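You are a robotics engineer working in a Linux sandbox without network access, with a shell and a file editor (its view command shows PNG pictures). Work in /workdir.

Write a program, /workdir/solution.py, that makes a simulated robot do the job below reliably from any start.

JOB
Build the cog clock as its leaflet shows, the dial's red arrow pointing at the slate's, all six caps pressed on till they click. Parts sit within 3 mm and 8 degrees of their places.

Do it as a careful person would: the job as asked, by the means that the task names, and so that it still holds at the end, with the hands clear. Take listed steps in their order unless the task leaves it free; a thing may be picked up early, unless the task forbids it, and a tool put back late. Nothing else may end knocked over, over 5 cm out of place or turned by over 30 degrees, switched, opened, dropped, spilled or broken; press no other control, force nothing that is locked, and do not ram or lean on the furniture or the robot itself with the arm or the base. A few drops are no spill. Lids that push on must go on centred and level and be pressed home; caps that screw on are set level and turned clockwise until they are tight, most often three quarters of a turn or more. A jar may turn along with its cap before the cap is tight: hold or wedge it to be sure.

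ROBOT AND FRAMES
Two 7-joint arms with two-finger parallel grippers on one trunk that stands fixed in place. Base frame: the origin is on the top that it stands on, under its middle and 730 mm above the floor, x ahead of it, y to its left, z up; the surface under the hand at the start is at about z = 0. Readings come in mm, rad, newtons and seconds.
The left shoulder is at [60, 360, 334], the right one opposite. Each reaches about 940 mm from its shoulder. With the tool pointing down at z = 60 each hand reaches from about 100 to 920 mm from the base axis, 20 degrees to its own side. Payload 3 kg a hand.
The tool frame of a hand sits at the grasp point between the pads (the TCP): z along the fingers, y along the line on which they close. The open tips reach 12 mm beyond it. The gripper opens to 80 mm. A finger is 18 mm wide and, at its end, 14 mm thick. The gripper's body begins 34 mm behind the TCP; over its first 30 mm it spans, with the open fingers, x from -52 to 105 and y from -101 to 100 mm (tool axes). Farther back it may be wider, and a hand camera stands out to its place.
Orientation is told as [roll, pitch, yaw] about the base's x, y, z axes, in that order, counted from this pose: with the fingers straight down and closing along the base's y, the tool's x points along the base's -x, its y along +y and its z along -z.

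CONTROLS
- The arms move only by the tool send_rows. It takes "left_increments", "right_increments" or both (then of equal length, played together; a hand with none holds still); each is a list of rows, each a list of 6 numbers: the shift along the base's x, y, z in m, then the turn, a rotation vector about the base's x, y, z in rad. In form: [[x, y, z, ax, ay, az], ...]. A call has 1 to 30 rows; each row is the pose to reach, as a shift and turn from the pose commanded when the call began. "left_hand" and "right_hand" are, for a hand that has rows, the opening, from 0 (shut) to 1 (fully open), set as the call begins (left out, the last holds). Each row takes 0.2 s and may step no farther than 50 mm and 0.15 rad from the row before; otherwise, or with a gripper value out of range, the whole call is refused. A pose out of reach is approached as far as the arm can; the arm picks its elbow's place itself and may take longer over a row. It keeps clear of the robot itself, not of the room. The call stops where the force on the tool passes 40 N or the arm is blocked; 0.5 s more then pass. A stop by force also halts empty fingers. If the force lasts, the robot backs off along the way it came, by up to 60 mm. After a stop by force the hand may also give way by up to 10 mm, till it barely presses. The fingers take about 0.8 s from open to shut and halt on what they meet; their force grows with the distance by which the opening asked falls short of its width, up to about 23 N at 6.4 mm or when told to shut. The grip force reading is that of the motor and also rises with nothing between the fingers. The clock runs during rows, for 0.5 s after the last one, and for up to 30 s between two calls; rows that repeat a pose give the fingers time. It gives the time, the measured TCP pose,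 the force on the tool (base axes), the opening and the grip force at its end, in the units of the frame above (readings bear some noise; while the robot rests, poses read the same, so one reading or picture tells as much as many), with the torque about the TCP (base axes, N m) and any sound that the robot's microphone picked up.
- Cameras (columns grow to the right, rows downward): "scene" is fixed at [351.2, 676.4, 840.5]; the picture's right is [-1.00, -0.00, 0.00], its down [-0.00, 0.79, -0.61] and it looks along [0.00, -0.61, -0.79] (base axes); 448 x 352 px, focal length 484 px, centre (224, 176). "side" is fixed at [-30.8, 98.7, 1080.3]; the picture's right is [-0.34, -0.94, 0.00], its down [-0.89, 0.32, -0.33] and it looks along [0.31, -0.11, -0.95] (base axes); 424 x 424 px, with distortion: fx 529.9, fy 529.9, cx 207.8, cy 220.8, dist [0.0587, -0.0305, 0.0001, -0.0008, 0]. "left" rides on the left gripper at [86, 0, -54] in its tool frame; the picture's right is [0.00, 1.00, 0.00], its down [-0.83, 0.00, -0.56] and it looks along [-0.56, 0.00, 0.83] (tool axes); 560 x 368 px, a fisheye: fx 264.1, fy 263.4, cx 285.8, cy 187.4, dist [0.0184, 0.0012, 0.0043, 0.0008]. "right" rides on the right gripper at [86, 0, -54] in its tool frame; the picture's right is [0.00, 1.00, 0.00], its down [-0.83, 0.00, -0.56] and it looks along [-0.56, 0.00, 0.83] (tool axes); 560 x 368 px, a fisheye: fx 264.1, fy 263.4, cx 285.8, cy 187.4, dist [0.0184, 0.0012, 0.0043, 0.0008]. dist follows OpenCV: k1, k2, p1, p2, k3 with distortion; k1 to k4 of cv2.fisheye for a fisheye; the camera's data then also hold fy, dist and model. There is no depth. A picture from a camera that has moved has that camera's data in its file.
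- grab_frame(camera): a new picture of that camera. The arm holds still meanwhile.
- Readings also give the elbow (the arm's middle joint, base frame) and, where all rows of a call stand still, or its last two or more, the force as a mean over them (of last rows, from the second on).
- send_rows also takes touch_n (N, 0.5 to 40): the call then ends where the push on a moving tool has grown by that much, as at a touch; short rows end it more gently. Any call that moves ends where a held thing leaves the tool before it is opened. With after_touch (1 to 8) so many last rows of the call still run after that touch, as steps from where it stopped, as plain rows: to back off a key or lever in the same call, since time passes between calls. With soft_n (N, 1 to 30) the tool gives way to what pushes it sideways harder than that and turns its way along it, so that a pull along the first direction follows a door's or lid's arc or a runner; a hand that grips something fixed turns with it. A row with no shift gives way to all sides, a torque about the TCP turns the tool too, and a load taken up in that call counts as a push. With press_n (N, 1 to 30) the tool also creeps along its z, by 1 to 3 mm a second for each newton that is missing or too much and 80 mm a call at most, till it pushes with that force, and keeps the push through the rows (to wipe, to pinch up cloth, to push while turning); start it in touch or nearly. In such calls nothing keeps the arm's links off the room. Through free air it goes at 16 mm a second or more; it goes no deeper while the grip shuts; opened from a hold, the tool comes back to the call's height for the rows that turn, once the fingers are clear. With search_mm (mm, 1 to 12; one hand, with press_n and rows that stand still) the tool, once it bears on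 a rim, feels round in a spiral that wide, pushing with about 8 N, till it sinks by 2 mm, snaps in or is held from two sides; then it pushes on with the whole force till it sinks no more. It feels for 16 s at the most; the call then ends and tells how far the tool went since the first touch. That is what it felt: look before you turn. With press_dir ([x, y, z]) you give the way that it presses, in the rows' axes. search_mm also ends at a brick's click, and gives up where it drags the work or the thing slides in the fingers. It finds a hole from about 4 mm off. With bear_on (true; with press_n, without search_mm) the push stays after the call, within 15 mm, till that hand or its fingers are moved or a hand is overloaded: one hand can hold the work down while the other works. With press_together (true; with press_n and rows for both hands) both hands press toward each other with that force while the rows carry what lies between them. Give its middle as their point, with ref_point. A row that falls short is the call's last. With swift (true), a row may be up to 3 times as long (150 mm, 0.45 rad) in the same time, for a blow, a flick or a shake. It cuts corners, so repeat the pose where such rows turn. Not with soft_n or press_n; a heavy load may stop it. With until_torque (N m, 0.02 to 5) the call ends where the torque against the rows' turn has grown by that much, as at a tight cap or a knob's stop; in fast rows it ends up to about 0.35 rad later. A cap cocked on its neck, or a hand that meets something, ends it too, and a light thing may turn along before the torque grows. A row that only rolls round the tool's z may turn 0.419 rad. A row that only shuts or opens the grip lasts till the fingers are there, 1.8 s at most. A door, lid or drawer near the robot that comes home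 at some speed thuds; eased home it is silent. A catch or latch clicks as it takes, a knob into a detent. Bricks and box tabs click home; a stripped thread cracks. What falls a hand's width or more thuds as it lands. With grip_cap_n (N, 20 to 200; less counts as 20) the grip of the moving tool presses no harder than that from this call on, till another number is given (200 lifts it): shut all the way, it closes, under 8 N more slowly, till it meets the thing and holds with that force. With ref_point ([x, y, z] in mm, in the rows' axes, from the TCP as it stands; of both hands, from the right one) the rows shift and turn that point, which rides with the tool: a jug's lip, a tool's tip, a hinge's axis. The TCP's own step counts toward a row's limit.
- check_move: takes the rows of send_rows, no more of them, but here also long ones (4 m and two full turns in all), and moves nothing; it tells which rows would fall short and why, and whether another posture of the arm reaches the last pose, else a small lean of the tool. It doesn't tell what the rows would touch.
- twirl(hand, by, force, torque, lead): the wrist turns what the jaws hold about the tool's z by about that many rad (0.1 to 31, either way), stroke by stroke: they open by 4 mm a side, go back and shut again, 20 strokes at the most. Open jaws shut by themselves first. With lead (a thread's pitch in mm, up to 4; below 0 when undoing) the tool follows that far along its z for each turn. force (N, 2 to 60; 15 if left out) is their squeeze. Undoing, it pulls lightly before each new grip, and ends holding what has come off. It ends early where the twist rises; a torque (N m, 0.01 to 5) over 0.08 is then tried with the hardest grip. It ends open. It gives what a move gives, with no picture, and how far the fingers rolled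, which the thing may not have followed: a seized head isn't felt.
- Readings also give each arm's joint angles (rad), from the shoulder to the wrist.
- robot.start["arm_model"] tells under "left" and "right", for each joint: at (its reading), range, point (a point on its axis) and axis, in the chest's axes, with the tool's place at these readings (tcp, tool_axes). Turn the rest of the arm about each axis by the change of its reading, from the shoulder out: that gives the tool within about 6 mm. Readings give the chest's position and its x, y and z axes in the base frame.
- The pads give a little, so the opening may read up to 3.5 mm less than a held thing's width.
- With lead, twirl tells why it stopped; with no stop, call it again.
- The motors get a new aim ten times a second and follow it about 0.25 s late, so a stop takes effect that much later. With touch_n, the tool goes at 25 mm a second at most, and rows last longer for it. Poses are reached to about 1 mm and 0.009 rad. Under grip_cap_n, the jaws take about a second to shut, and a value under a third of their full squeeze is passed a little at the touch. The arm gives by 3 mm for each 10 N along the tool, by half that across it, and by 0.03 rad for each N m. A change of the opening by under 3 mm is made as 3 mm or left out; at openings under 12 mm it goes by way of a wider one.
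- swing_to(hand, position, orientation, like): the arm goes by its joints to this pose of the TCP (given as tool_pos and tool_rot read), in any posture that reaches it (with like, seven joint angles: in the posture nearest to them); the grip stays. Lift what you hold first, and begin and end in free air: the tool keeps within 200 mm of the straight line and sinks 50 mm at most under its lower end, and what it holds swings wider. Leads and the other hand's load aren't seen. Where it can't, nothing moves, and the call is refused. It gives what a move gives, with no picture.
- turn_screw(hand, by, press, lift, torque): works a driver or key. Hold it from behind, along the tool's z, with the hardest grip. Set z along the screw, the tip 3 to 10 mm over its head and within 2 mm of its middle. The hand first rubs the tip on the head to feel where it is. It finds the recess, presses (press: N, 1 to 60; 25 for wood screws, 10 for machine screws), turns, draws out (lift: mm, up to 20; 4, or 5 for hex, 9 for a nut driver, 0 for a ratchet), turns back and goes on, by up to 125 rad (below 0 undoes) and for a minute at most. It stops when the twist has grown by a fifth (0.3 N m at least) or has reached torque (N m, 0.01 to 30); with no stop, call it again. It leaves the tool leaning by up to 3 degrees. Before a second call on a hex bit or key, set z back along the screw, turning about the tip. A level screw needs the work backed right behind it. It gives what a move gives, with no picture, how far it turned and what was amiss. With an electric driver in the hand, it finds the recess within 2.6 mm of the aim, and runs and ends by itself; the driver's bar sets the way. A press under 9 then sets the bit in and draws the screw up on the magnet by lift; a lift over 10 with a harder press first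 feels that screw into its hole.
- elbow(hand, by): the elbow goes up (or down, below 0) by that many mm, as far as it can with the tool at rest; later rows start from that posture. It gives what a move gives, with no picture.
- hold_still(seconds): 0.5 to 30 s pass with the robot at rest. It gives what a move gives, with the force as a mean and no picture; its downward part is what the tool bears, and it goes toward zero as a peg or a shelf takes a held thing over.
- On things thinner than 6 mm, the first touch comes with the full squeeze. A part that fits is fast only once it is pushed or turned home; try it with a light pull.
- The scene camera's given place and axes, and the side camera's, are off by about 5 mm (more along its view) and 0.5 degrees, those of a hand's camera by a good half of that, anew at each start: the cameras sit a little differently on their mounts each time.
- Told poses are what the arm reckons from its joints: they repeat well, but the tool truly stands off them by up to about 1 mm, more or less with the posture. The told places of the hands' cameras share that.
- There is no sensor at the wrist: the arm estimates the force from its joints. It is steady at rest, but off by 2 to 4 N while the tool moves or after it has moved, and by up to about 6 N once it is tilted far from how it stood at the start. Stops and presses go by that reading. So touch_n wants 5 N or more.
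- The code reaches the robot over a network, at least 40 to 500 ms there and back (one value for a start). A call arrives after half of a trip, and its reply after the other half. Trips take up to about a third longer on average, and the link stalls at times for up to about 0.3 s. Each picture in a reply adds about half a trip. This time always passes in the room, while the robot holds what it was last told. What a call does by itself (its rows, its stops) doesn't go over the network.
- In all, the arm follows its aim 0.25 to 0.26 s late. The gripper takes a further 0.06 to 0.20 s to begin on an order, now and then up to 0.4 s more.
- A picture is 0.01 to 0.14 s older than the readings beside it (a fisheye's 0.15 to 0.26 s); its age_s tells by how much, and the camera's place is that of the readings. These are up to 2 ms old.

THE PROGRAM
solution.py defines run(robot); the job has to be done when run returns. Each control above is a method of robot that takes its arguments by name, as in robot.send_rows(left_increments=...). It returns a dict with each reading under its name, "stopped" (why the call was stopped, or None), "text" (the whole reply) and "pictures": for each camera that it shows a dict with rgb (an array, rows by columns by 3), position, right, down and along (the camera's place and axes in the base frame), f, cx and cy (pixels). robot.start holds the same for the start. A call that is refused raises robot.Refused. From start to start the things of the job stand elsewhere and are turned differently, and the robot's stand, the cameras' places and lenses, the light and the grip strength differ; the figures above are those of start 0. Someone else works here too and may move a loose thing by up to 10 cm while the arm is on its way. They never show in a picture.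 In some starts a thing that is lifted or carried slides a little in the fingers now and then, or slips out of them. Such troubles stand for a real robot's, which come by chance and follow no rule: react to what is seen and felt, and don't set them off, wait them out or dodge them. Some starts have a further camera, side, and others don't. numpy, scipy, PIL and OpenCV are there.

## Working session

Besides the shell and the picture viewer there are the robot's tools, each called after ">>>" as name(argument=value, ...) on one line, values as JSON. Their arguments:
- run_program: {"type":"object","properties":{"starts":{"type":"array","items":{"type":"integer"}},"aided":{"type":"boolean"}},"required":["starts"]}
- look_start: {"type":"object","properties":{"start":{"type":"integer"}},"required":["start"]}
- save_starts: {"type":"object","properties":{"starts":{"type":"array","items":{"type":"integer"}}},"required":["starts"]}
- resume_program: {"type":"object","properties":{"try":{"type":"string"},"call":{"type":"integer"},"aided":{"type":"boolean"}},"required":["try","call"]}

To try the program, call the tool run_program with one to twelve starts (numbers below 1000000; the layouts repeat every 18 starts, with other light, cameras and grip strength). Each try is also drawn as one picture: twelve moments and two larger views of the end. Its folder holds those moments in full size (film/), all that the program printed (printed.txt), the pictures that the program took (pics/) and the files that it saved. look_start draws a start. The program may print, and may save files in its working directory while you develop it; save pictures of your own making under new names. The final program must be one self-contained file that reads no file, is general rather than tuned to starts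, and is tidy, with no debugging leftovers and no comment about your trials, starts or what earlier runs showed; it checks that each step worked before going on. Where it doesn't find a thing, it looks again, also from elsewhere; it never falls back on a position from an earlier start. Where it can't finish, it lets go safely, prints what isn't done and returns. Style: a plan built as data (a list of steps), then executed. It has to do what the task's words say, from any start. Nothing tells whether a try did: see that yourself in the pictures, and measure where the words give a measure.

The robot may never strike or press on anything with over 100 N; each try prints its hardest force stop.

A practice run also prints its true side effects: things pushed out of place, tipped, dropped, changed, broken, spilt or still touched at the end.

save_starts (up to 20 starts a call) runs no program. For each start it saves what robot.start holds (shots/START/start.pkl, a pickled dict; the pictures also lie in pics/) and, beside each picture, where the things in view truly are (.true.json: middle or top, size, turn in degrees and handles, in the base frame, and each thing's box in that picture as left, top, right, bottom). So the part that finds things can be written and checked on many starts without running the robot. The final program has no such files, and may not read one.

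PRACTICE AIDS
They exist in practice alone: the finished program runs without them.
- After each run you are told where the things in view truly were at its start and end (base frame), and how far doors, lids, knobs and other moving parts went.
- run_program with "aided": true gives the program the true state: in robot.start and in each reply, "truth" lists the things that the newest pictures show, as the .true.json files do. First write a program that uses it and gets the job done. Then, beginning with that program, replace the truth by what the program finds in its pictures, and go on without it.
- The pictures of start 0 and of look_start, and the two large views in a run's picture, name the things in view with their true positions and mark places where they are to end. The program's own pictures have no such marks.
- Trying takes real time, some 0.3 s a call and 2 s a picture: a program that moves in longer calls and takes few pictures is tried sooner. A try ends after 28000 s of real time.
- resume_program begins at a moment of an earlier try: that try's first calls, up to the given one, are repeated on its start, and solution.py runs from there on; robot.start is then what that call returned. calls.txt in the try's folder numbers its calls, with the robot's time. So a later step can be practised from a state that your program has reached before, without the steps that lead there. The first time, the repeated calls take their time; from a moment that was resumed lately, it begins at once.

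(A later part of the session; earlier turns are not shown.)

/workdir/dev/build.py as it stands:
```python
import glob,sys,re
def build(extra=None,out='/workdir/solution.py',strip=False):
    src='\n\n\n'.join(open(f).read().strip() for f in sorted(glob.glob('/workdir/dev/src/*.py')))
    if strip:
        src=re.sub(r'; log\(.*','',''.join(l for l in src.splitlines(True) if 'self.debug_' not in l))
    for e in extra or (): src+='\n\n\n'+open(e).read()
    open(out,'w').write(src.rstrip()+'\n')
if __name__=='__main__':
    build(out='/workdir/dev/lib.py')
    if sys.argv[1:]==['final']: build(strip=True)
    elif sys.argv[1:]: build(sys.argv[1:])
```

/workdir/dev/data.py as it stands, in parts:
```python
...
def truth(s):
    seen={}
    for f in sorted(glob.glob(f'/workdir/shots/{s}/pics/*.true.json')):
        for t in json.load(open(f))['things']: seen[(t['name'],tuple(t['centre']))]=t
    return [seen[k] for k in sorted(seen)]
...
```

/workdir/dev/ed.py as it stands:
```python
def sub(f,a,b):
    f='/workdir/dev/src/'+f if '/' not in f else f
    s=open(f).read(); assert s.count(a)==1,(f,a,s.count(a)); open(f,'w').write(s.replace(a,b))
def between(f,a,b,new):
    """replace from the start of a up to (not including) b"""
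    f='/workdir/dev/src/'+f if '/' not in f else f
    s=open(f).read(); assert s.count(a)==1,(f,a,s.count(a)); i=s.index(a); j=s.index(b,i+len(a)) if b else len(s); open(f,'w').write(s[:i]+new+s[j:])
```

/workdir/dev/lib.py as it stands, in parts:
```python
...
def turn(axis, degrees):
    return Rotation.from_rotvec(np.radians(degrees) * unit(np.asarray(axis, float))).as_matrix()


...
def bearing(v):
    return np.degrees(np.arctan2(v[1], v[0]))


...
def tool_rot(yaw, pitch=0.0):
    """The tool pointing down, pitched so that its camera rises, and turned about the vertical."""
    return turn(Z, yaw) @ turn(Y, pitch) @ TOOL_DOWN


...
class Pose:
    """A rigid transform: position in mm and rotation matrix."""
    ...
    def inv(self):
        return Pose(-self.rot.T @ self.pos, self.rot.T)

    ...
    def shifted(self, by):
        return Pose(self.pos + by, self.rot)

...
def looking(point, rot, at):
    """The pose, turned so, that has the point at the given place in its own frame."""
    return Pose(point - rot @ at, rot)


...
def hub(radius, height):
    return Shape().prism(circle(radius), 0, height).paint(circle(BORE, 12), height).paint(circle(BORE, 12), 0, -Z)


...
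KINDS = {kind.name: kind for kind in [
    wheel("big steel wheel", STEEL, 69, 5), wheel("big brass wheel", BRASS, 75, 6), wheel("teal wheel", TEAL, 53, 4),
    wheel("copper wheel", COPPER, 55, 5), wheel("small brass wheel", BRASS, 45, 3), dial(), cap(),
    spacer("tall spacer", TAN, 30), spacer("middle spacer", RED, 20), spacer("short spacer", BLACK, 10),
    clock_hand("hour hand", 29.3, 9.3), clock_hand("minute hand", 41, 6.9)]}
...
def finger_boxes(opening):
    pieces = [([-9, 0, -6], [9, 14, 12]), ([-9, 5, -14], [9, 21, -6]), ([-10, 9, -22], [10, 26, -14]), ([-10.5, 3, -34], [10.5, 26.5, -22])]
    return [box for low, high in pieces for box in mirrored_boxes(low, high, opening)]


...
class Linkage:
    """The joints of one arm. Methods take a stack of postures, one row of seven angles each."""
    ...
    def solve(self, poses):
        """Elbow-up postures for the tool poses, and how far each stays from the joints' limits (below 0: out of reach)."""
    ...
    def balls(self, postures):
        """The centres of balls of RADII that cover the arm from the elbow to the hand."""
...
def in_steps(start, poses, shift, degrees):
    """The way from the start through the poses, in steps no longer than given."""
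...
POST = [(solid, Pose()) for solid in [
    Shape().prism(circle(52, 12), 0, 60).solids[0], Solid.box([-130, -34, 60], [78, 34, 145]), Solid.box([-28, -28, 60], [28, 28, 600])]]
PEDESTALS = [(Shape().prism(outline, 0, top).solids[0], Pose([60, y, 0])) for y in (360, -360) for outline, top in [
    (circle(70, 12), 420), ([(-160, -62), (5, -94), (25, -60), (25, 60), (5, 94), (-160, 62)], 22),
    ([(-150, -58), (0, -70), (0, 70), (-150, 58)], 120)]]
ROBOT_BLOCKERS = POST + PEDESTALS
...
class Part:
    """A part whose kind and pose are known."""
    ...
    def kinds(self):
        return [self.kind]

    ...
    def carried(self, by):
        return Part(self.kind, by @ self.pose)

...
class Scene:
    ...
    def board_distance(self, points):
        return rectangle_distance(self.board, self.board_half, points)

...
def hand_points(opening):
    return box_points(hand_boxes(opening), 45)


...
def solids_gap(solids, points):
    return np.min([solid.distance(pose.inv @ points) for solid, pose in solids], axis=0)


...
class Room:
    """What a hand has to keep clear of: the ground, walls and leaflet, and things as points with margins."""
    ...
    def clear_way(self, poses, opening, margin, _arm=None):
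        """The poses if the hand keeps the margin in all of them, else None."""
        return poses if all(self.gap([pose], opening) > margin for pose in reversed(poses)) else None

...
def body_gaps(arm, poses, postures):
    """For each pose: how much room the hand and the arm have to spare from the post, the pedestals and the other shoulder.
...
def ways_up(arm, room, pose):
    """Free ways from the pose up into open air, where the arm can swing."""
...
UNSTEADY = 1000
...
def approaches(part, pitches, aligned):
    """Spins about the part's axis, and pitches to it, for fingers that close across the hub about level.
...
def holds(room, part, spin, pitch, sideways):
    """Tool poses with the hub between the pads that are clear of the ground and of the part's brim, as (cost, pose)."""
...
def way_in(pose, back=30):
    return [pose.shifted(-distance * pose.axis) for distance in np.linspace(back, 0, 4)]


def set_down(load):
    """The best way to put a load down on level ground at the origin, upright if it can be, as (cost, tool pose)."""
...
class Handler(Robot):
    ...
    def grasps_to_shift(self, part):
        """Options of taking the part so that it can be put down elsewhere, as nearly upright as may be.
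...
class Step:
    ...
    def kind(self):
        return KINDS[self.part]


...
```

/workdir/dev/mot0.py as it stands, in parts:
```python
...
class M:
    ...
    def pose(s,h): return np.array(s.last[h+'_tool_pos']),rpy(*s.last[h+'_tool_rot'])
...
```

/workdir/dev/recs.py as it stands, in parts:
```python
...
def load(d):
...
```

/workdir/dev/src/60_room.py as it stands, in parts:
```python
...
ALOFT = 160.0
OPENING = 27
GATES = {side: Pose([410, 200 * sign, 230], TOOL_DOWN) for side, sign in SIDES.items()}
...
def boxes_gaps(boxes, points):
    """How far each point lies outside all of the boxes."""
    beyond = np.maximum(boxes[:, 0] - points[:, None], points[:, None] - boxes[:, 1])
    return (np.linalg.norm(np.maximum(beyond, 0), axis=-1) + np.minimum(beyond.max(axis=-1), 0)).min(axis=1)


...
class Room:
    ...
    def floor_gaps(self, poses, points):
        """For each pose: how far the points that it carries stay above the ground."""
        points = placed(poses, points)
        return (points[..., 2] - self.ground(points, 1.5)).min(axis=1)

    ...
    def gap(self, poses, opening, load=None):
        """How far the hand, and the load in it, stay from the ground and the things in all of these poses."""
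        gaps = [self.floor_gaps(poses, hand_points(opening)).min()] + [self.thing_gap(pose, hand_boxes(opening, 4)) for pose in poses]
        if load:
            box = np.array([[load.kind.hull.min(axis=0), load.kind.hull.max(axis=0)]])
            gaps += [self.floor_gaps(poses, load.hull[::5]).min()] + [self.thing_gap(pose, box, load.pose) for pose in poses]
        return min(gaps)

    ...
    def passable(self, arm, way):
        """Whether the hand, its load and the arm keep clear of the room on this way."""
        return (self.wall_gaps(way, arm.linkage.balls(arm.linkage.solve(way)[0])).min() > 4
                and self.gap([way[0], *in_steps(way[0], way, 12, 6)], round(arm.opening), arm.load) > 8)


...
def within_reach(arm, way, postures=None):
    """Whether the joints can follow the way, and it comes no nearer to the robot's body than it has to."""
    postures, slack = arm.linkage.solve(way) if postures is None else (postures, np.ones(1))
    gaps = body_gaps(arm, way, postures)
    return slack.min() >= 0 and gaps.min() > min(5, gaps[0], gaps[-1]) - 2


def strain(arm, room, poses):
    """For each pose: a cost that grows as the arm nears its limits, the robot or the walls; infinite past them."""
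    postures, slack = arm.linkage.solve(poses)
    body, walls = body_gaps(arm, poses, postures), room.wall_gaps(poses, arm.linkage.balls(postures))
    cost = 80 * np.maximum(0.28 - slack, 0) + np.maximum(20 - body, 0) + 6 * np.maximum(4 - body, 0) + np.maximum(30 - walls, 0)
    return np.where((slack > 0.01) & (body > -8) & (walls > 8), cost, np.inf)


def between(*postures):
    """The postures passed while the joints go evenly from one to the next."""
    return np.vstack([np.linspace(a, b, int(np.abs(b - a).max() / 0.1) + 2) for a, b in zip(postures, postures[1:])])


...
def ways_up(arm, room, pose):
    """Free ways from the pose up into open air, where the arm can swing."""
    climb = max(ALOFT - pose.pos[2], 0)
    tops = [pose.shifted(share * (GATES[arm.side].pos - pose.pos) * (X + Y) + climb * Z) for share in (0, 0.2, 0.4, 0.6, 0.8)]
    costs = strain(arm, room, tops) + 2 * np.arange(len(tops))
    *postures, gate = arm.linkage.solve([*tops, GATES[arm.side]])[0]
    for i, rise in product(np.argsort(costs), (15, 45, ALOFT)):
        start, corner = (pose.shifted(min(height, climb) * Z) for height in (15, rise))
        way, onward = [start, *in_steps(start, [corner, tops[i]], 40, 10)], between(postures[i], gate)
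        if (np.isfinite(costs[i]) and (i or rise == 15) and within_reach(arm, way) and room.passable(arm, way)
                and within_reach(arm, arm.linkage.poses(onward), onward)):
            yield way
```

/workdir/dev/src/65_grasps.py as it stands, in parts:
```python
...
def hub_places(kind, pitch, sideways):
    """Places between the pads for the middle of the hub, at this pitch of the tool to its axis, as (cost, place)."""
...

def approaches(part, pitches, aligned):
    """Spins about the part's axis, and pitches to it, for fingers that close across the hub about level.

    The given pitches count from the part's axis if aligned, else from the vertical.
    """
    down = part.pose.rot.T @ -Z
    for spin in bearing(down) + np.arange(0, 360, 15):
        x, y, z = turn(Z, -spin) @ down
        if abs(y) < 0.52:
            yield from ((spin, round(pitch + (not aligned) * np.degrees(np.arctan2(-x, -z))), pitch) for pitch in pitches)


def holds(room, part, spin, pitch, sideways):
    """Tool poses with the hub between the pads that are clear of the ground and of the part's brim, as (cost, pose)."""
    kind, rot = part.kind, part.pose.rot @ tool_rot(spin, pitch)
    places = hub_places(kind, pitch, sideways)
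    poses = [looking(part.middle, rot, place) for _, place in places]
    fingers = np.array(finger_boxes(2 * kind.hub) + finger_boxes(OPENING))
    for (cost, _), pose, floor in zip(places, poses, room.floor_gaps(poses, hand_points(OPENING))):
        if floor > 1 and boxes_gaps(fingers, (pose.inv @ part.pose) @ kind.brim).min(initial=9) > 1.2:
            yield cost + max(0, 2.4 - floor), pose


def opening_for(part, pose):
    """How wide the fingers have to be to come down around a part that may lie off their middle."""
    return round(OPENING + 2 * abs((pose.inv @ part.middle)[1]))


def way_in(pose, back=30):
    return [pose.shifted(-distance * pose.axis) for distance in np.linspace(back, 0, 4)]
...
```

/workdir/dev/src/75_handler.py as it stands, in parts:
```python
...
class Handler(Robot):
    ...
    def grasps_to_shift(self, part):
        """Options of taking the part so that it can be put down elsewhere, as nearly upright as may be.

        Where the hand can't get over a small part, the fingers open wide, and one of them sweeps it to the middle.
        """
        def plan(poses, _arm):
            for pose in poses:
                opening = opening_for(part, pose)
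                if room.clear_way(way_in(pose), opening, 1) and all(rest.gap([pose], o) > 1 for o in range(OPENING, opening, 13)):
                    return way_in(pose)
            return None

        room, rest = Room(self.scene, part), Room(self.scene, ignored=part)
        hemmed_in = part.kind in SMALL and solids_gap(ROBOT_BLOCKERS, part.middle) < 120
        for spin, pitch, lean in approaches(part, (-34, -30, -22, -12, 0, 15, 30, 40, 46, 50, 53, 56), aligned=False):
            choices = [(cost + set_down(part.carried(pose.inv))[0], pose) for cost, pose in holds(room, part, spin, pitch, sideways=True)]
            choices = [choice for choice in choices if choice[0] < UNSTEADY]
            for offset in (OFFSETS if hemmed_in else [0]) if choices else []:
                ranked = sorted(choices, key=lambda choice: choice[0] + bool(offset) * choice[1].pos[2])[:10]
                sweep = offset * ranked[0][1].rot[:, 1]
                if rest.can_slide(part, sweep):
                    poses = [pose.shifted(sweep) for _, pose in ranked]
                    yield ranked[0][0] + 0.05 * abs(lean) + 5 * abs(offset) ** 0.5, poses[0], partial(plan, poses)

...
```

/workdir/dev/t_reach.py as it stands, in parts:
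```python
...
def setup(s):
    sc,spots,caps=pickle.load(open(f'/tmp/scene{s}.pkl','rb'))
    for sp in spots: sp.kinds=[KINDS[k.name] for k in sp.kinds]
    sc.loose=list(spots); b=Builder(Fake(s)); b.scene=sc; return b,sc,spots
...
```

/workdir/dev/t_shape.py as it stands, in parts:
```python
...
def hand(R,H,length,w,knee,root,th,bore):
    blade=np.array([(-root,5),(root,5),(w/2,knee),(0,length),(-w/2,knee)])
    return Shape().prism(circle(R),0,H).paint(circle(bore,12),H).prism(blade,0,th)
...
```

```bash
cd /workdir; cat dev/t_hard.py dev/data.py dev/pics.py; ls runs; ls shots | tr '\n' ' '; cat dev/x_oracle.py
```

```text
from t_reach import *
np.set_printoptions(precision=2,suppress=True,linewidth=200,legacy='1.25')
def parts_gaps(arm,poses,postures):
    hand, balls, shoulder = placed(poses, hand_points(24)), arm.linkage.balls(postures), arm.linkage.points[0] * [1, -1, 1]
    g=[(solids_gap(POST, hand) - 12).min(1), (solids_gap(PEDESTALS, hand) - 25).min(1), (np.linalg.norm(hand - shoulder, axis=2) - 112).min(1),
       *(solids_gap(POST, balls) - Linkage.RADII + 5).T, (solids_gap(PEDESTALS, balls[:, 2:]) - Linkage.RADII[2:] + 10).min(1), (np.linalg.norm(balls - shoulder, axis=2) - Linkage.RADII - 104).min(1)]
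    return np.array(g).T
N='hand-post hand-ped hand-sh elbow f1 f2 wrist flange neck balls-ped balls-sh'.split()
if __name__=='__main__':
    b,sc,spots=setup(4); print(b.arms[0].linkage.limits.T)
    for p in [(56,246),(3,239),(41,-224),(93,260),(79,58),(105,35),(152,-301),(55,-169),(-33,111),(55,-144)]:
      for offs in [(0,),(-28,-14,0,14,28)]:
        res=[]
        for arm in b.arms:
            combos=list(product(range(0,360,5),(-34,-28,-22,-12,0,15,30,35,40,45,50,56),offs))
            poses=[looking(np.array([*p,6.]),tool_rot(y,t),(0,o,6)) for y,t,o in combos]
            q,sl=arm.linkage.solve(poses); G=parts_gaps(arm,poses,q); g=G.min(1); g[sl<0.02]=-99; i=g.argmax()
            j=np.minimum(q[i]-arm.linkage.limits[:,0],arm.linkage.limits[:,1]-q[i]).argmin()
            res.append(f"{arm.side[0]} {g[i]:.0f} {combos[i]} j{j+1}:{sl[i]:.2f} "+','.join(f'{N[k]}{G[i,k]:.0f}' for k in np.argsort(G[i])[:2]))
        print(p,len(offs),' | '.join(res))
import glob,json,numpy as np,cv2
def survey_dir(s): return sorted(d for n in ('008','009','010') for d in glob.glob(f'/workdir/runs/{n}_start{s}'))[-1]
def pic(path):
    p=json.load(open(path+'.json')); p['rgb']=cv2.imread(path+'.png')[...,::-1].copy(); return p
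def survey(s):
    return [(f.split('_')[-1][:-4],f[:-4]) for f in sorted(glob.glob(survey_dir(s)+'/pics/*.png')) if '/000_' not in f]
def truth(s):
    seen={}
    for f in sorted(glob.glob(f'/workdir/shots/{s}/pics/*.true.json')):
        for t in json.load(open(f))['things']: seen[(t['name'],tuple(t['centre']))]=t
    return [seen[k] for k in sorted(seen)]
import pickle,os
def mounts(s):
    import lib
    f=f'/tmp/mount{s}.pkl'
    if not os.path.exists(f):
        pickle.dump({h:lib.find_mount(pic([p for a,p in survey(s) if a==h][0]),80).pos for h in('left','right')},open(f,'wb'))
    return {h:lib.Pose(p,lib.CAMERA_MOUNT.rot) for h,p in pickle.load(open(f,'rb')).items()}
def views(s):
    import lib
    m=mounts(s); out=[]
    for h,f in survey(s):
        p=pic(f); v=lib.View(p,80,m[h]); v.rgb=p['rgb']; v.side=h; out.append(v)
    return out
def balanced(s):
    import lib
    V=views(s)
    for h in('left','right'):
        t=lib.commonest_tint(np.vstack([v.board_tint() for v in V if v.side==h]))
        for v in V:
            if v.side==h: v.tint=v.tint-t
    return V
def looks(d):
    """yields scene, [(kinds,middle,weight,views,truth)]"""
    import lib
    D=pickle.load(open(d+'/looks.pkl','rb')); sc=lib.Scene.__new__(lib.Scene); sc.loose=[]; sc.seated=[]
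    for k,v in D['scene'].items(): setattr(sc,k,lib.Pose(*v) if k in('board','slate','leaflet') else v)
    files=sorted(f[:-4] for f in glob.glob(d+'/pics/*.png') if '/000_' not in f)
    n=sum(len(s[3]) for s in D['spots']); files=files[len(files)-n:]; out=[]
    for kinds,mid,w,rec in D['spots']:
        vs=[]; T=[]
        for (num,truth),side,opening in rec:
            f=files.pop(0); assert side in f
            p=pic(f); v=lib.View(p,opening,lib.Pose(D['arms'][side][0]+[-0.1,0,-0.6],lib.CAMERA_MOUNT.rot)); v.tint-=D['arms'][side][1]; v.rgb=p['rgb']; vs.append(v); T=truth
        if len(vs)==2:
            t=min(T,key=lambda t: np.linalg.norm(mid[:2]-t['centre'][:2]))
            out.append(([lib.KINDS[k] for k in kinds],mid,w,vs,t if np.linalg.norm(mid[:2]-t['centre'][:2])<22 else None))
    return sc,out
def look_dirs(): return sorted(glob.glob('/workdir/runs/01[45]_*'),key=lambda d:int(d.split('start')[1]))
def true_pose(t,kind):
    import lib
    return lib.Pose(t['centre'],lib.turn(lib.Z,t['yaw'])@lib.turn(lib.X,t['tilt']))@lib.Pose(-kind.middle)
import sys,cv2,numpy as np,glob
# pics.py dir n n n ... : contact sheet of the program's pictures (rotated so that the fingers are at the top)
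d=sys.argv[1]; ims=[]
for n in sys.argv[2:]:
    f=sorted((f for f in glob.glob(f'{d}/pics/*.png') if '/000_' not in f),key=lambda f:int(f.split('/')[-1].split('_')[0]))[int(n)-1]; im=cv2.imread(f); im=(255*(im/255.)**0.75).astype(np.uint8)
    cv2.putText(im,f.split('/')[-1],(4,16),0,0.5,(0,255,255),1,cv2.LINE_AA); ims.append(im)
c=min(3,len(ims))
while len(ims)%c: ims.append(ims[0]*0)
cv2.imwrite('/workdir/view/a.png',np.vstack([np.hstack(ims[i:i+c]) for i in range(0,len(ims),c)]))
002_start1
003_start1
004_start1
005_start1
006_start9
007_start1
008_start1
008_start9
009_start0
009_start2
009_start3
009_start4
009_start5
009_start6
009_start7
009_start8
010_start10
010_start11
010_start12
010_start13
010_start14
010_start15
010_start16
010_start17
011_start1
012_start19
013_start1
014_start13
014_start9
015_start0
015_start10
015_start12
015_start14
015_start16
015_start2
015_start4
015_start7
016_start10
017_start1
018_start1
018_start11
018_start3
018_start8
019_start1
019_start3
020_start1
021_start17
021_start4
021_start8
021_start9
022_start4
0 1 10 11 12 13 14 15 16 17 2 3 4 5 6 7 8 9 import pickle,re
def run(robot):
    b=Robot(robot); b.draw_back(); out=[]
    for arm in b.arms:
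        arm.swing_to(GATES[arm.side])
        for off in (0,26):
            arm.grip(27+2*off)
            for p in ([59.5,244,6],[155,-299,18]):
                C=[(y,t,o,x,z) for y in range(0,360,8) for t in(-40,-34,-25,-12,0,20,30,40,46,52,57) for o in {off,-off} for x,z in((-6,11),(0,10),(6,11))]
                P=[looking(np.array(p),tool_rot(y,t),(x,o,z)) for y,t,o,x,z in C]
                q,sl=arm.linkage.solve(P); H=placed(P,hand_points(27+2*off)); B=arm.linkage.balls(q)
                ped=solids_gap(PEDESTALS,H).min(1); post=np.minimum(solids_gap(POST,H).min(1),(solids_gap(POST,B)-Linkage.RADII).min(1))
                rad=np.hypot(H[...,0]-60,np.abs(H[...,1])-360).min(1)
                good=(sl>0.01)&(ped>3)&(post>0)&(H[...,2].min(1)>p[2]-6+0.5)
                for i in [i for i in np.argsort(-rad) if good[i]][:110]:
                    top=P[i].shifted(-30*P[i].axis); mid=top.shifted(Z*60+(GATES[arm.side].pos-top.pos)*(X+Y)*0.15)
                    q1=arm.linkage.solve([mid])[0][0]; way=arm.linkage.poses(between(arm.posture,q1))
                    way=[way[k] for k in np.linspace(0,len(way)-1,13).round().astype(int)[1:]]+[mid.toward(top,s) for s in np.linspace(0,1,9)[1:]]+[top.toward(P[i],s) for s in np.linspace(0,1,11)[1:]]
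                    try: text=robot.check_move(**arm.rows(way))['text']
                    except robot.Refused as e: text='REFUSED'+str(e)
                    out.append((arm.side,p,C[i],rad[i],ped[i],post[i],text,[(w.pos,w.rot) for w in way]))
        arm.grip(80); arm.swing_to(PARKED[arm.side])
    pickle.dump(out,open('map.pkl','wb'))
```

```bash
cd /workdir; python dev/build.py dev/dbg.py; cd dev; time timeout 500 python t_opts.py
```

```text
4 cap [ 59. 244.   6.] tilt 0 1320 3s
    l 12 12 c128 g-7 y-133 t50 o-13 sl0.10 up0 | c134 g-5 y-133 t40 o-26 sl0.02 up0 | c146 g-8 y-133 t46 o-26 sl0.08 up1
    r 0 0 
9 cap [ 155. -299.   18.] tilt 0 871 3s
    l 34 16 c67 g1 y-120 t34 o-26 sl0.80 up1 | c82 g-1 y-0 t46 o-26 sl0.81 up1 | c89 g-0 y75 t46 o26 sl0.16 up1 | c99 g-3 y60 t46 o26 sl0.65 up1
    r 31 13 c81 g1 y75 t53 o26 sl0.12 up1 | c87 g-0 y75 t53 o13 sl0.10 up1 | c90 g0 y75 t50 o26 sl0.09 up1 | c98 g-0 y75 t46 o26 sl0.05 up1
9 middle spacer [131. 248.  10.] tilt 0 528 2s
    l 8 8 
    r 28 6 c52 g0 y117 t22 o0 sl0.67 up0 | c63 g-1 y132 t22 o0 sl0.85 up1 | c68 g2 y132 t22 o-26 sl0.80 up0 | c72 g-2 y117 t30 o0 sl0.48 up1
9 hour hand [120.  40.   5.] tilt 180 51 1s
    l 5 5 
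    r 2 2 
8 short spacer [159. 273.  17.] tilt 0 951 3s
    l 84 9 c23 g13 y-61 t53 o-0 sl0.17 up1 | c25 g12 y-16 t53 o0 sl0.17 up1 | c28 g10 y-1 t53 o0 sl0.14 up1 | c31 g7 y-61 t50 o0 sl0.14 up1
    r 86 8 c15 g13 y-61 t53 o-0 sl0.33 up1 | c16 g12 y-16 t53 o0 sl0.85 up1 | c17 g10 y-1 t53 o0 sl0.76 up1 | c20 g7 y-61 t50 o0 sl0.35 up1
8 tall spacer [ 91. 204.  15.] tilt 0 1395 7s
    l 122 26 c27 g10 y-63 t40 o0 sl0.11 up1 | c27 g19 y147 t34 o0 sl0.01 up1 | c28 g17 y132 t34 o0 sl0.03 up1 | c38 g6 y117 t34 o0 sl0.04 up1
    r 76 6 c12 g12 y147 t34 o0 sl0.89 up1 | c13 g9 y147 t30 o0 sl0.91 up1 | c14 g7 y-33 t30 o0 sl0.91 up1 | c19 g4 y132 t30 o0 sl0.65 up1
8 cap [  6. 237.   8.] tilt 1 1392 4s
    l 12 7 c74 g2 y-125 t46 o26 sl0.11 up0 | c110 g-6 y-125 t40 o0 sl0.04 up0 | c114 g-4 y-125 t50 o26 sl0.15 up0 | c118 g-5 y-125 t46 o13 sl0.12 up0
    r 0 0 
10 short spacer [182. 313.   8.] tilt 90 60 0s
    l 3 3 
    r 6 6 
real	0m33.015s
user	0m32.339s
sys	0m0.636s
```

```bash
cd /workdir/dev; cat t_orc.py; timeout 100 python t_orc.py | cut -c1-220 | head -40
```

```text
import pickle,re,collections,numpy as np,sys
out=pickle.load(open(sys.argv[1]+'/map.pkl','rb')); G=collections.defaultdict(list)
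for side,p,c,rad,ped,post,text,way in out:
    m=re.search(r'\(row (\d+): ([^;]*);',text); r='ok' if not m else m.group(1)+m.group(2)[-6:].replace(' ','')
    G[side,p[0],abs(c[2])].append(f"{c[0]},{c[1]},{c[2]},{c[3]} r{rad:.0f} p{ped:.0f} q{post:.0f} {r}")
for k,v in G.items():
    ok=[x for x in v if x.endswith('ok')]; print(k,len(v),'OK',len(ok),' | '.join(ok[:6]),'\n    NO',' | '.join([x for x in v if not x.endswith('ok')][:6]))Traceback (most recent call last):
  File "/workdir/dev/t_orc.py", line 2, in <module>
    out=pickle.load(open(sys.argv[1]+'/map.pkl','rb')); G=collections.defaultdict(list)
                         ~~~~~~~~^^^
IndexError: list index out of range
```

```bash
cd /workdir/dev; timeout 100 python t_orc.py ../runs/022_start4 | cut -c1-260 | head -40
```

```text
('left', 59.5, 0) 6 OK 0  
    NO 296,52,0,-6 r96 p7 q7 29sbody | 304,52,0,-6 r94 p6 q30 28sbody | 312,52,0,-6 r91 p5 q51 28sbody | 312,46,0,-6 r86 p4 q39 22sbody | 304,46,0,-6 r85 p5 q20 22sbody | 240,46,0,-6 r85 p3 q2 23sbody
('left', 155, 0) 44 OK 0  
    NO 32,52,0,-6 r98 p30 q30 29sbody | 40,52,0,-6 r97 p29 q27 28sbody | 24,52,0,-6 r96 p27 q31 28sbody | 208,-34,0,6 r96 p27 q0 26sbody | 48,52,0,-6 r95 p27 q35 28sbody | 16,52,0,-6 r94 p25 q34 28sbody
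('left', 59.5, 26) 13 OK 2 304,52,26,-6 r94 p6 q8 ok | 312,52,26,-6 r91 p5 q31 ok 
    NO 288,52,-26,-6 r95 p20 q7 27sbody | 304,40,26,-6 r92 p5 q10 29sbody | 312,46,26,-6 r90 p4 q20 30sbody | 296,40,26,-6 r90 p5 q3 25sbody | 312,40,26,-6 r89 p3 q21 22sbody | 296,52,-26,-6 r89 p21 q30 25sbody
('left', 155, 26) 89 OK 0  
    NO 24,52,-26,-6 r100 p32 q28 30sbody | 40,52,26,-6 r100 p31 q32 30sbody | 48,52,26,-6 r99 p31 q34 29sbody | 32,52,-26,-6 r98 p30 q25 29sbody | 16,52,-26,-6 r98 p30 q32 30sbody | 32,52,26,-6 r98 p28 q34 29sbody
('right', 59.5, 0) 4 OK 0  
    NO 128,-34,0,6 r89 p4 q5 23sbody | 120,-25,0,6 r80 p3 q10 20sbody | 128,-25,0,6 r79 p3 q9 20sbody | 312,40,0,-6 r78 p3 q8 19erarm
('right', 155, 0) 26 OK 0  
    NO 32,52,0,-6 r98 p30 q85 29sbody | 40,52,0,-6 r97 p29 q79 28sbody | 24,52,0,-6 r96 p27 q97 29sbody | 48,52,0,-6 r95 p27 q76 28sbody | 16,52,0,-6 r94 p25 q113 28sbody | 56,52,0,-6 r93 p25 q75 27sbody
('right', 59.5, 26) 6 OK 0  
    NO 120,-34,26,6 r84 p15 q1 21erarm | 128,-25,-26,6 r81 p3 q8 20sbody | 112,-25,26,6 r79 p10 q7 19sbody | 128,-34,26,6 r78 p9 q34 20sbody | 312,52,-26,-6 r76 p7 q3 20sbody | 120,-25,26,6 r72 p4 q7 19sbody
('right', 155, 26) 50 OK 2 48,52,26,-6 r99 p31 q93 ok | 16,52,-26,-6 r98 p30 q106 ok 
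    NO 24,52,-26,-6 r100 p32 q86 30sbody | 40,52,26,-6 r100 p31 q99 30sbody | 32,52,-26,-6 r98 p30 q65 29sbody | 32,52,26,-6 r98 p28 q107 29sbody | 40,52,-26,-6 r97 p28 q58 28sbody | 24,52,26,-6 r96 p27 q118 29sbody
```

View /workdir/shots/4/pics/000_scene.png

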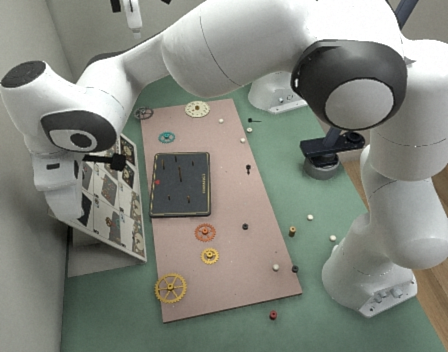

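```bash
cd /workdir/dev; cat > t_why.py <<'EOF'
from t_reach import *
import collections
def hard():
    out=[]
    for s in (4,9,8):
        for r in pickle.load(open(f'/workdir/runs/021_start{s}/rec.pkl','rb')):
            if r['what']=='examine' and r['found']:
                p=Part(KINDS[r['found'][0]],Pose(*r['found'][1]))
                if solids_gap(ROBOT_BLOCKERS,p.middle)<68: out.append((s,p))
    out.append((10,Part(KINDS['short spacer'],Pose([182,313,8],turn(Z,94)@turn(X,90))@Pose([0,0,-5]))))
    return out
if __name__=='__main__':
  for s,part in hard():
    if (s,part.kind.name) not in((9,'hour hand'),(10,'short spacer')): continue
    b,sc,spots=setup(s); sc.loose=[t for t in spots if np.linalg.norm((t.middle-part.middle)[:2])>18]+[part]
    print(s,part.kind.name,part.middle,'axis',part.pose.axis*100,'y',part.pose.rot[:,1]*100,'board dist',sc.board_distance(part.middle).round(1),'board yaw',sc.board.yaw)
    print('  nb',[(t.kinds[0].name,t.middle) for t in sc.loose if np.linalg.norm(t.middle-part.middle)<110])
    room=Room(sc,part); C=collections.Counter()
    for spin,pitch,lean in approaches(part,(-34,-30,-22,-12,0,15,30,40,46,50,53,56),False):
        H=list(holds(room,part,spin,pitch,True)); ch=[(set_down(part.carried(p.inv))[0],p) for c,p in H]
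        ok=[p for c,p in ch if c<UNSTEADY]
        C['all']+=1; C['holds']+=bool(H); C['steady']+=bool(ok); C['clear']+=any(room.clear_way(way_in(p),27,1) for p in ok); C['clear_any']+=any(room.clear_way(way_in(p),27,1) for c,p in H)
    print('  ',C)
    print('  truth',[(t['name'],t['centre'],t['yaw'],t['tilt']) for t in data.truth(s) if np.linalg.norm(np.array(t['centre'])-part.middle)<60])
EOF
timeout 300 python t_why.py
```

```text
9 hour hand [120.  40.   5.] axis [  -0.    0. -100.] y [-78.  62.   0.] board dist 19.0 board yaw 0.08111534837523379
  nb [('short spacer', array([169., -36.,  17.])), ('hour hand', array([120.,  40.,   5.]))]
   Counter({'all': 288, 'holds': 15, 'steady': 15, 'clear': 2, 'clear_any': 2})
  truth [('hour hand', [112.0, 46.0, 5.0], -128.0, 180)]
10 short spacer [182. 313.   8.] axis [100.   7.   0.] y [ -0.  -0. 100.] board dist 8.6 board yaw 0.1515405185834227
  nb [('cap', array([195., 275.,  17.])), ('short spacer', array([257., 289.,  17.])), ('short spacer', array([182., 313.,   8.]))]
   Counter({'all': 120, 'holds': 20, 'steady': 20, 'clear': 9, 'clear_any': 9})
  truth [('short spacer', [182.0, 313.0, 8.0], 94.0, 90)]
```

```bash
cd /workdir/dev; cat > t_terms.py <<'EOF'
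from t_reach import *
np.set_printoptions(precision=1,suppress=True,linewidth=200,legacy='1.25')
def terms(arm,pose,op=27):
    q,sl=arm.linkage.solve([pose]); hand=pose@hand_points(op); balls=arm.linkage.balls(q)[0]
    berth=np.hypot(hand[:,0]-60,np.abs(hand[:,1])-360)-np.interp(hand[:,2],(10,45,150,200),(88,101,101,90)); i=berth.argmin()
    return f"sl{sl[0]:.2f} g{body_gaps(arm,[pose],q)[0]:.0f} berth {berth[i]:.0f}@{hand_points(op)[i]} z{hand[i,2]:.0f} post-h {solids_gap(POST,hand).min():.0f} post-b {solids_gap(POST,balls)-Linkage.RADII} ped {solids_gap(PEDESTALS,hand).min():.0f} pedb {(solids_gap(PEDESTALS,balls)-Linkage.RADII)[4:]} floor {hand[:,2].min():.1f}"
if __name__=='__main__':
    b,sc,spots=setup(4)
    for c in [(304,52,26,-6,11),(308,52,26,-6,11),(312,52,26,-6,11),(312,46,26,-6,11),(304,40,26,-6,11),(312,52,0,-6,11),(296,52,-26,-6,11)]:
        print(c,terms(b.arms[0],looking(np.array([59.5,244,6]),tool_rot(*c[:2]),(c[3],c[2],c[4]))))
    for c in [(48,52,26,-6,11),(16,52,-26,-6,11),(24,52,-26,-6,11),(40,52,26,-6,11),(32,52,26,-6,11)]:
        print(c,terms(b.arms[1],looking(np.array([155,-299,18]),tool_rot(*c[:2]),(c[3],c[2],c[4]))))
EOF
timeout 300 python t_terms.py
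```

```text
(304, 52, 26, -6, 11) sl0.14 g-6 berth 10@[ 97.  15. -50.] z125 post-h 22 post-b [ 84.  102.9  19.5  78.3  40.9  93.3   8.3  43.3] ped 14 pedb [ 95.5  51.8 117.5  78.2] floor 3.0
(308, 52, 26, -6, 11) sl0.14 g6 berth 10@[ 19. 101. -34.] z53 post-h 31 post-b [ 83.6 106.2  23.3  84.3  43.6 100.6  20.1  46.9] ped 15 pedb [ 92.2  55.5 115.8  73.1] floor 3.0
(312, 52, 26, -6, 11) sl0.14 g5 berth 5@[ 19. 101. -34.] z53 post-h 33 post-b [ 83.5 109.6  31.5  90.4  46.7 108.1  31.4  51.1] ped 15 pedb [ 88.6  58.6 121.9  67.6] floor 3.0
(312, 46, 26, -6, 11) sl0.07 g-1 berth -1@[ 32. 104. -46.] z73 post-h 37 post-b [101.  120.7  38.3 105.9  62.1 124.5  19.8  59.6] ped 15 pedb [ 74.5  52.1 105.3  60.6] floor 3.1
(304, 40, 26, -6, 11) sl0.01 g-6 berth -6@[ 97.  15. -50.] z119 post-h 27 post-b [120.5 126.4  50.6 113.7  76.4 131.4  10.2  63.5] ped 13 pedb [ 62.   36.9 118.3  61.2] floor 3.3
(312, 52, 0, -6, 11) sl0.11 g-6 berth -6@[ 97.  15. -50.] z125 post-h 55 post-b [ 85.  122.2  55.1 105.2  64.  125.5  50.7  68.5] ped 5 pedb [ 69.8  77.1 118.6  73.9] floor 3.0
(296, 52, -26, -6, 11) sl0.12 g-12 berth -12@[ 97.  15. -50.] z125 post-h 42 post-b [ 84.2 120.1  52.1 112.3  60.4 102.1  30.2  60.7] ped 7 pedb [ 73.5  91.1 121.3  73.5] floor 3.0
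(48, 52, 26, -6, 11) sl0.13 g1 berth 1@[ 97.  15. -50.] z137 post-h 133 post-b [225.3 133.9 172.4 133.8 140.5  93.4 165.6 140.9] ped 33 pedb [ 99.9  79.5 176.  117.1] floor 15.0
(16, 52, -26, -6, 11) sl0.13 g1 berth 1@[ 97. -15. -50.] z137 post-h 121 post-b [235.7 141.3 179.5 157.2 149.5 105.6 194.6 156.1] ped 33 pedb [ 97.5 123.6 171.6 113. ] floor 15.0
(24, 52, -26, -6, 11) sl0.13 g-1 berth -1@[ 97. -15. -50.] z137 post-h 111 post-b [223.4 133.3 170.1 151.9 136.1  86.  182.1 141.1] ped 32 pedb [100.7 104.  171.5 117. ] floor 15.0
(40, 52, 26, -6, 11) sl0.13 g-1 berth -1@[ 97.  15. -50.] z137 post-h 136 post-b [237.7 142.2 181.4 148.4 154.3  99.3 181.4 155.7] ped 31 pedb [ 96.5  95.7 171.9 113.1] floor 15.0
(32, 52, 26, -6, 11) sl0.12 g-3 berth -3@[ 97.  15. -50.] z137 post-h 142 post-b [250.3 151.2 188.9 158.1 169.1 107.4 194.  171.8] ped 28 pedb [ 98.6 111.  171.4 115.3] floor 15.0
```

```bash
cd /workdir/dev; cat > /tmp/e.py <<'EOF'
from ed import *
between('60_room.py','    costs = strain(arm, room, tops) + 2',None,'''    *postures, gate = arm.linkage.solve([*tops, GATES[arm.side]])[0]
    blocked = [not within_reach(arm, arm.linkage.poses(onward), onward) for onward in (between(top, gate) for top in postures)]
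    costs = strain(arm, room, tops) + 2 * np.arange(len(tops)) + 200 * np.array(blocked)
    for i, rise in product(np.argsort(costs), (15, 45, ALOFT)):
        start, corner = (pose.shifted(min(height, climb) * Z) for height in (15, rise))
        way = [start, *in_steps(start, [corner, tops[i]], 40, 10)]
        if np.isfinite(costs[i]) and (i or rise == 15) and within_reach(arm, way) and room.passable(arm, way):
            yield way
''')
sub('65_grasps.py','def approaches(part, pitches, aligned):','def approaches(part, pitches, aligned, spacing=15):')
sub('65_grasps.py','np.arange(0, 360, 15):\n        x, y, z','np.arange(0, 360, spacing):\n        x, y, z')
between('65_grasps.py','def holds(','def opening_for','''def holds(room, part, spin, pitch, sideways):
    """Tool poses with the hub between the pads that are clear of the ground and of the part's brim, as (cost, pose).

    A part that is only to be shifted may be held sideways of the pads' middle, and be swung round by them as they shut.
    """
    kind, rot = part.kind, part.pose.rot @ tool_rot(spin, pitch)
    places = hub_places(kind, pitch, sideways)
    poses = [looking(part.middle, rot, place) for _, place in places]
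    fingers, swings = [np.array(finger_boxes(width)) for width in (OPENING, 2 * kind.hub)], sideways and part.pose.tilt > 170
    for (cost, _), pose, floor in zip(places, poses, room.floor_gaps(poses, hand_points(OPENING))):
        if floor > 1:
            wide, shut = (boxes_gaps(boxes, (pose.inv @ part.pose) @ kind.brim).min(initial=9) > 1.2 for boxes in fingers)
            if wide and (shut or swings):
                yield cost + max(0, 2.4 - floor) + 40 * (not shut), pose


''')
sub('75_handler.py','''                if room.clear_way(way_in(pose), opening, 1) and all(rest.gap([pose], o) > 1 for o in range(OPENING, opening, 13)):
''','''                if (room.clear_way(way_in(pose), opening, 1) and solids_gap(ROBOT_BLOCKERS, pose @ hand_points(opening)).min() > 2
                        and all(rest.gap([pose], narrower) > 1 for narrower in range(OPENING, opening, 13))):
''')
sub('75_handler.py','53, 56), aligned=False):','53, 56), False, 5 if hemmed_in else 15):')
EOF
python /tmp/e.py; cd ..; python dev/build.py dev/dbg.py; cd dev; time timeout 550 python t_opts.py
```

```text
4 cap [ 59. 244.   6.] tilt 0 1320 4s
    l 12 12 c128 g-7 y-133 t50 o-13 sl0.10 up0 | c134 g-5 y-133 t40 o-26 sl0.02 up0 | c146 g-8 y-133 t46 o-26 sl0.08 up1
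    r 0 0 
9 cap [ 155. -299.   18.] tilt 0 871 4s
    l 34 16 c67 g1 y-120 t34 o-26 sl0.80 up1 | c82 g-1 y-0 t46 o-26 sl0.81 up1 | c89 g-0 y75 t46 o26 sl0.16 up1 | c99 g-3 y60 t46 o26 sl0.65 up1
    r 31 13 c81 g1 y75 t53 o26 sl0.12 up1 | c87 g-0 y75 t53 o13 sl0.10 up1 | c90 g0 y75 t50 o26 sl0.09 up1 | c98 g-0 y75 t46 o26 sl0.05 up1
9 middle spacer [131. 248.  10.] tilt 0 528 3s
    l 8 8 
    r 28 6 c52 g0 y117 t22 o0 sl0.67 up0 | c63 g-1 y132 t22 o0 sl0.85 up1 | c68 g2 y132 t22 o-26 sl0.80 up0 | c72 g-2 y117 t30 o0 sl0.48 up1
9 hour hand [120.  40.   5.] tilt 180 51 1s
    l 5 5 
    r 2 2 
8 short spacer [159. 273.  17.] tilt 0 951 3s
    l 84 9 c23 g13 y-61 t53 o-0 sl0.17 up1 | c25 g12 y-16 t53 o0 sl0.17 up1 | c28 g10 y-1 t53 o0 sl0.14 up1 | c31 g7 y-61 t50 o0 sl0.14 up1
    r 86 8 c15 g13 y-61 t53 o-0 sl0.33 up1 | c16 g12 y-16 t53 o0 sl0.85 up1 | c17 g10 y-1 t53 o0 sl0.76 up1 | c20 g7 y-61 t50 o0 sl0.35 up1
8 tall spacer [ 91. 204.  15.] tilt 0 1395 8s
    l 122 26 c27 g10 y-63 t40 o0 sl0.11 up1 | c27 g19 y147 t34 o0 sl0.01 up1 | c28 g17 y132 t34 o0 sl0.03 up1 | c38 g6 y117 t34 o0 sl0.04 up1
    r 76 6 c12 g12 y147 t34 o0 sl0.89 up1 | c13 g9 y147 t30 o0 sl0.91 up1 | c14 g7 y-33 t30 o0 sl0.91 up1 | c19 g4 y132 t30 o0 sl0.65 up1
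8 cap [  6. 237.   8.] tilt 1 1392 4s
    l 12 7 c74 g2 y-125 t46 o26 sl0.11 up0 | c110 g-6 y-125 t40 o0 sl0.04 up0 | c114 g-4 y-125 t50 o26 sl0.15 up0 | c118 g-5 y-125 t46 o13 sl0.12 up0
    r 0 0 
10 short spacer [182. 313.   8.] tilt 90 60 1s
    l 3 3 
    r 6 6 Traceback (most recent call last):
  File "/tmp/e.py", line 1, in <module>
    from ed import *
ModuleNotFoundError: No module named 'ed'

real	0m38.965s
user	0m38.235s
sys	0m0.715s
```

```bash
cd /workdir/dev; PYTHONPATH=/workdir/dev python /tmp/e.py && cd .. && python dev/build.py dev/dbg.py && cd dev && time timeout 550 python t_opts.py
```

```text
4 cap [ 59. 244.   6.] tilt 0 3960 11s
    l 36 28 c113 g-2 y-128 t40 o-26 sl0.02 up0 | c114 g-3 y-53 t40 o26 sl0.02 up1 | c128 g-7 y-133 t50 o-13 sl0.10 up0 | c131 g-5 y-48 t40 o26 sl0.02 up1
    r 0 0 
9 cap [ 155. -299.   18.] tilt 0 2656 10s
    l 106 29 c66 g1 y-5 t46 o-26 sl0.78 up1 | c67 g1 y-120 t34 o-26 sl0.80 up1 | c75 g1 y70 t46 o26 sl0.18 up1 | c81 g-1 y-115 t34 o-26 sl0.67 up1
    r 94 24 c81 g1 y75 t53 o26 sl0.12 up1 | c84 g1 y-5 t46 o-26 sl0.05 up1 | c85 g1 y70 t46 o26 sl0.05 up1 | c87 g-0 y75 t53 o13 sl0.10 up1
9 middle spacer [131. 248.  10.] tilt 0 1575 7s
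    l 18 18 
    r 78 7 c29 g4 y122 t30 o-0 sl0.61 up1 | c45 g7 y122 t30 o-13 sl0.55 up1 | c52 g0 y117 t22 o0 sl0.67 up0 | c55 g0 y122 t22 o0 sl0.73 up1
9 hour hand [120.  40.   5.] tilt 180 528 3s
    l 51 11 c184 g3 y-4 t15 o-26 sl0.24 up1 | c203 g1 y-179 t22 o0 sl0.32 up1 | c205 g-5 y161 t22 o0 sl0.34 up1 | c209 g5 y-4 t40 o-26 sl0.36 up1
    r 36 12 c205 g-5 y161 t22 o0 sl0.49 up1 | c209 g5 y-4 t40 o-26 sl0.67 up1 | c210 g5 y-4 t30 o-26 sl0.62 up1 | c212 g0 y-179 t22 o0 sl0.52 up1
8 short spacer [159. 273.  17.] tilt 0 2859 9s
    l 253 16 c23 g13 y-61 t53 o-0 sl0.17 up1 | c25 g12 y-16 t53 o0 sl0.17 up1 | c26 g11 y-11 t53 o0 sl0.16 up1 | c27 g11 y-6 t53 o0 sl0.15 up1
    r 266 14 c15 g13 y-61 t53 o-0 sl0.33 up1 | c16 g12 y-16 t53 o0 sl0.85 up1 | c16 g11 y-11 t53 o0 sl0.82 up1 | c17 g11 y-6 t53 o0 sl0.79 up1
8 tall spacer [ 91. 204.  15.] tilt 0 4190 23s
    l 358 34 c21 g15 y-58 t40 o0 sl0.10 up1 | c21 g15 y-53 t40 o0 sl0.10 up1 | c25 g19 y127 t34 o0 sl0.03 up1 | c27 g10 y-63 t40 o0 sl0.11 up1
    r 235 5 c12 g12 y147 t34 o0 sl0.89 up1 | c13 g9 y147 t30 o0 sl0.91 up1 | c14 g8 y142 t30 o0 sl0.90 up1 | c14 g7 y-33 t30 o0 sl0.91 up1
8 cap [  6. 237.   8.] tilt 1 4200 12s
    l 33 6 c74 g2 y-125 t46 o26 sl0.11 up1 | c86 g-3 y-130 t46 o0 sl0.12 up1 | c87 g-4 y-135 t53 o0 sl0.19 up1 | c102 g-5 y-120 t40 o-0 sl0.05 up0
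    r 0 0 
10 short spacer [182. 313.   8.] tilt 90 192 1s
    l 4 4 
    r 19 19 
real	1m46.266s
user	1m42.937s
sys	0m3.294s
```

```bash
cd /workdir/dev; cat > t_opts.py <<'EOF'
from t_reach import *
from t_why import hard
def show(s,part,alone=True):
    b,sc,spots=setup(s); sc.loose=[t for t in spots if np.linalg.norm((t.middle-part.middle)[:2])>18 and not alone]+[part]
    t0=time.time(); room=Room(sc); opts=list(b.grasps_to_shift(part)); text=f"{s} {part.kind.name} {part.middle} tilt {round(part.pose.tilt)} {len(opts)} {time.time()-t0:.0f}s"
    for arm in b.arms if opts else ():
        arm.aim=GATES[arm.side]; ends=[o[1] for o in opts]; c=strain(arm,room,ends)+[o[0] for o in opts]; out=[]; n=0
        for i in np.argsort(c):
            if not np.isfinite(c[i]) or len(out)>=4: break
            w=opts[i][2](arm); n+=1
            if w:
                q,sl=arm.linkage.solve(w[-1:]); g=body_gaps(arm,w[-1:],q); hub=w[-1].inv@part.middle
                out.append(f"c{c[i]:.0f} g{g[0]:.0f} y{bearing(-ends[i].rot[:,0]):.0f} t{180-ends[i].tilt:.0f} h{hub[0]:.0f},{hub[1]:.0f},{hub[2]:.0f} sl{sl[0]:.2f} up{int(next(ways_up(arm,room,w[0]),None) is not None)}")
        text+=f"\n    {arm.side[0]} {np.isfinite(c).sum()} {n} "+' | '.join(out)
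    return text
def job(a): return show(a[0],Part(KINDS[a[1]],Pose(*a[2])))
if __name__=='__main__':
    from multiprocessing import Pool
    for t in Pool(2).imap(job,[(s,p.kind.name,(p.pose.pos,p.pose.rot)) for s,p in hard() if (s,p.kind.name) in[(4,'cap'),(9,'cap'),(10,'short spacer'),(8,'cap')]]): print(t)
EOF
time timeout 550 python t_opts.py
```

```text
4 cap [ 59. 244.   6.] tilt 0 3960 6s
    l 36 4 c62 g4 y-53 t53 h-6,26,10 sl0.15 up1 | c62 g4 y-48 t53 h-6,26,8 sl0.15 up1 | c72 g2 y-48 t50 h-6,26,10 sl0.11 up1 | c80 g2 y-48 t46 h-3,26,11 sl0.08 up1
    r 0 0 
9 cap [ 155. -299.   18.] tilt 0 2656 7s
    l 106 4 c46 g7 y-5 t53 h-6,-26,8 sl0.72 up1 | c47 g5 y-5 t50 h-6,-26,10 sl0.75 up1 | c47 g6 y60 t53 h-6,26,10 sl0.46 up1 | c47 g6 y-0 t53 h-6,-26,8 sl0.76 up1
    r 94 4 c58 g8 y70 t53 h-6,26,9 sl0.12 up1 | c58 g6 y60 t53 h-6,26,10 sl0.13 up1 | c58 g7 y-5 t53 h-6,-26,8 sl0.12 up1 | c59 g6 y-0 t53 h-6,-26,8 sl0.13 up1
8 cap [  6. 237.   8.] tilt 1 4320 8s
    l 40 4 c72 g3 y-140 t40 h-3,-26,12 sl0.06 up1 | c74 g-1 y-125 t46 h0,26,13 sl0.13 up1 | c75 g2 y-135 t40 h-3,-26,12 sl0.06 up1 | c86 g-3 y-130 t46 h-3,0,12 sl0.12 up1
    r 0 0 
10 short spacer [182. 313.   8.] tilt 90 192 1s
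    l 4 4 
    r 19 19 c124 g-2 y-179 t30 h6,0,10 sl0.71 up1 | c159 g-4 y-179 t30 h6,13,12 sl0.66 up1
real	0m20.979s
user	0m29.957s
sys	0m1.601s
```

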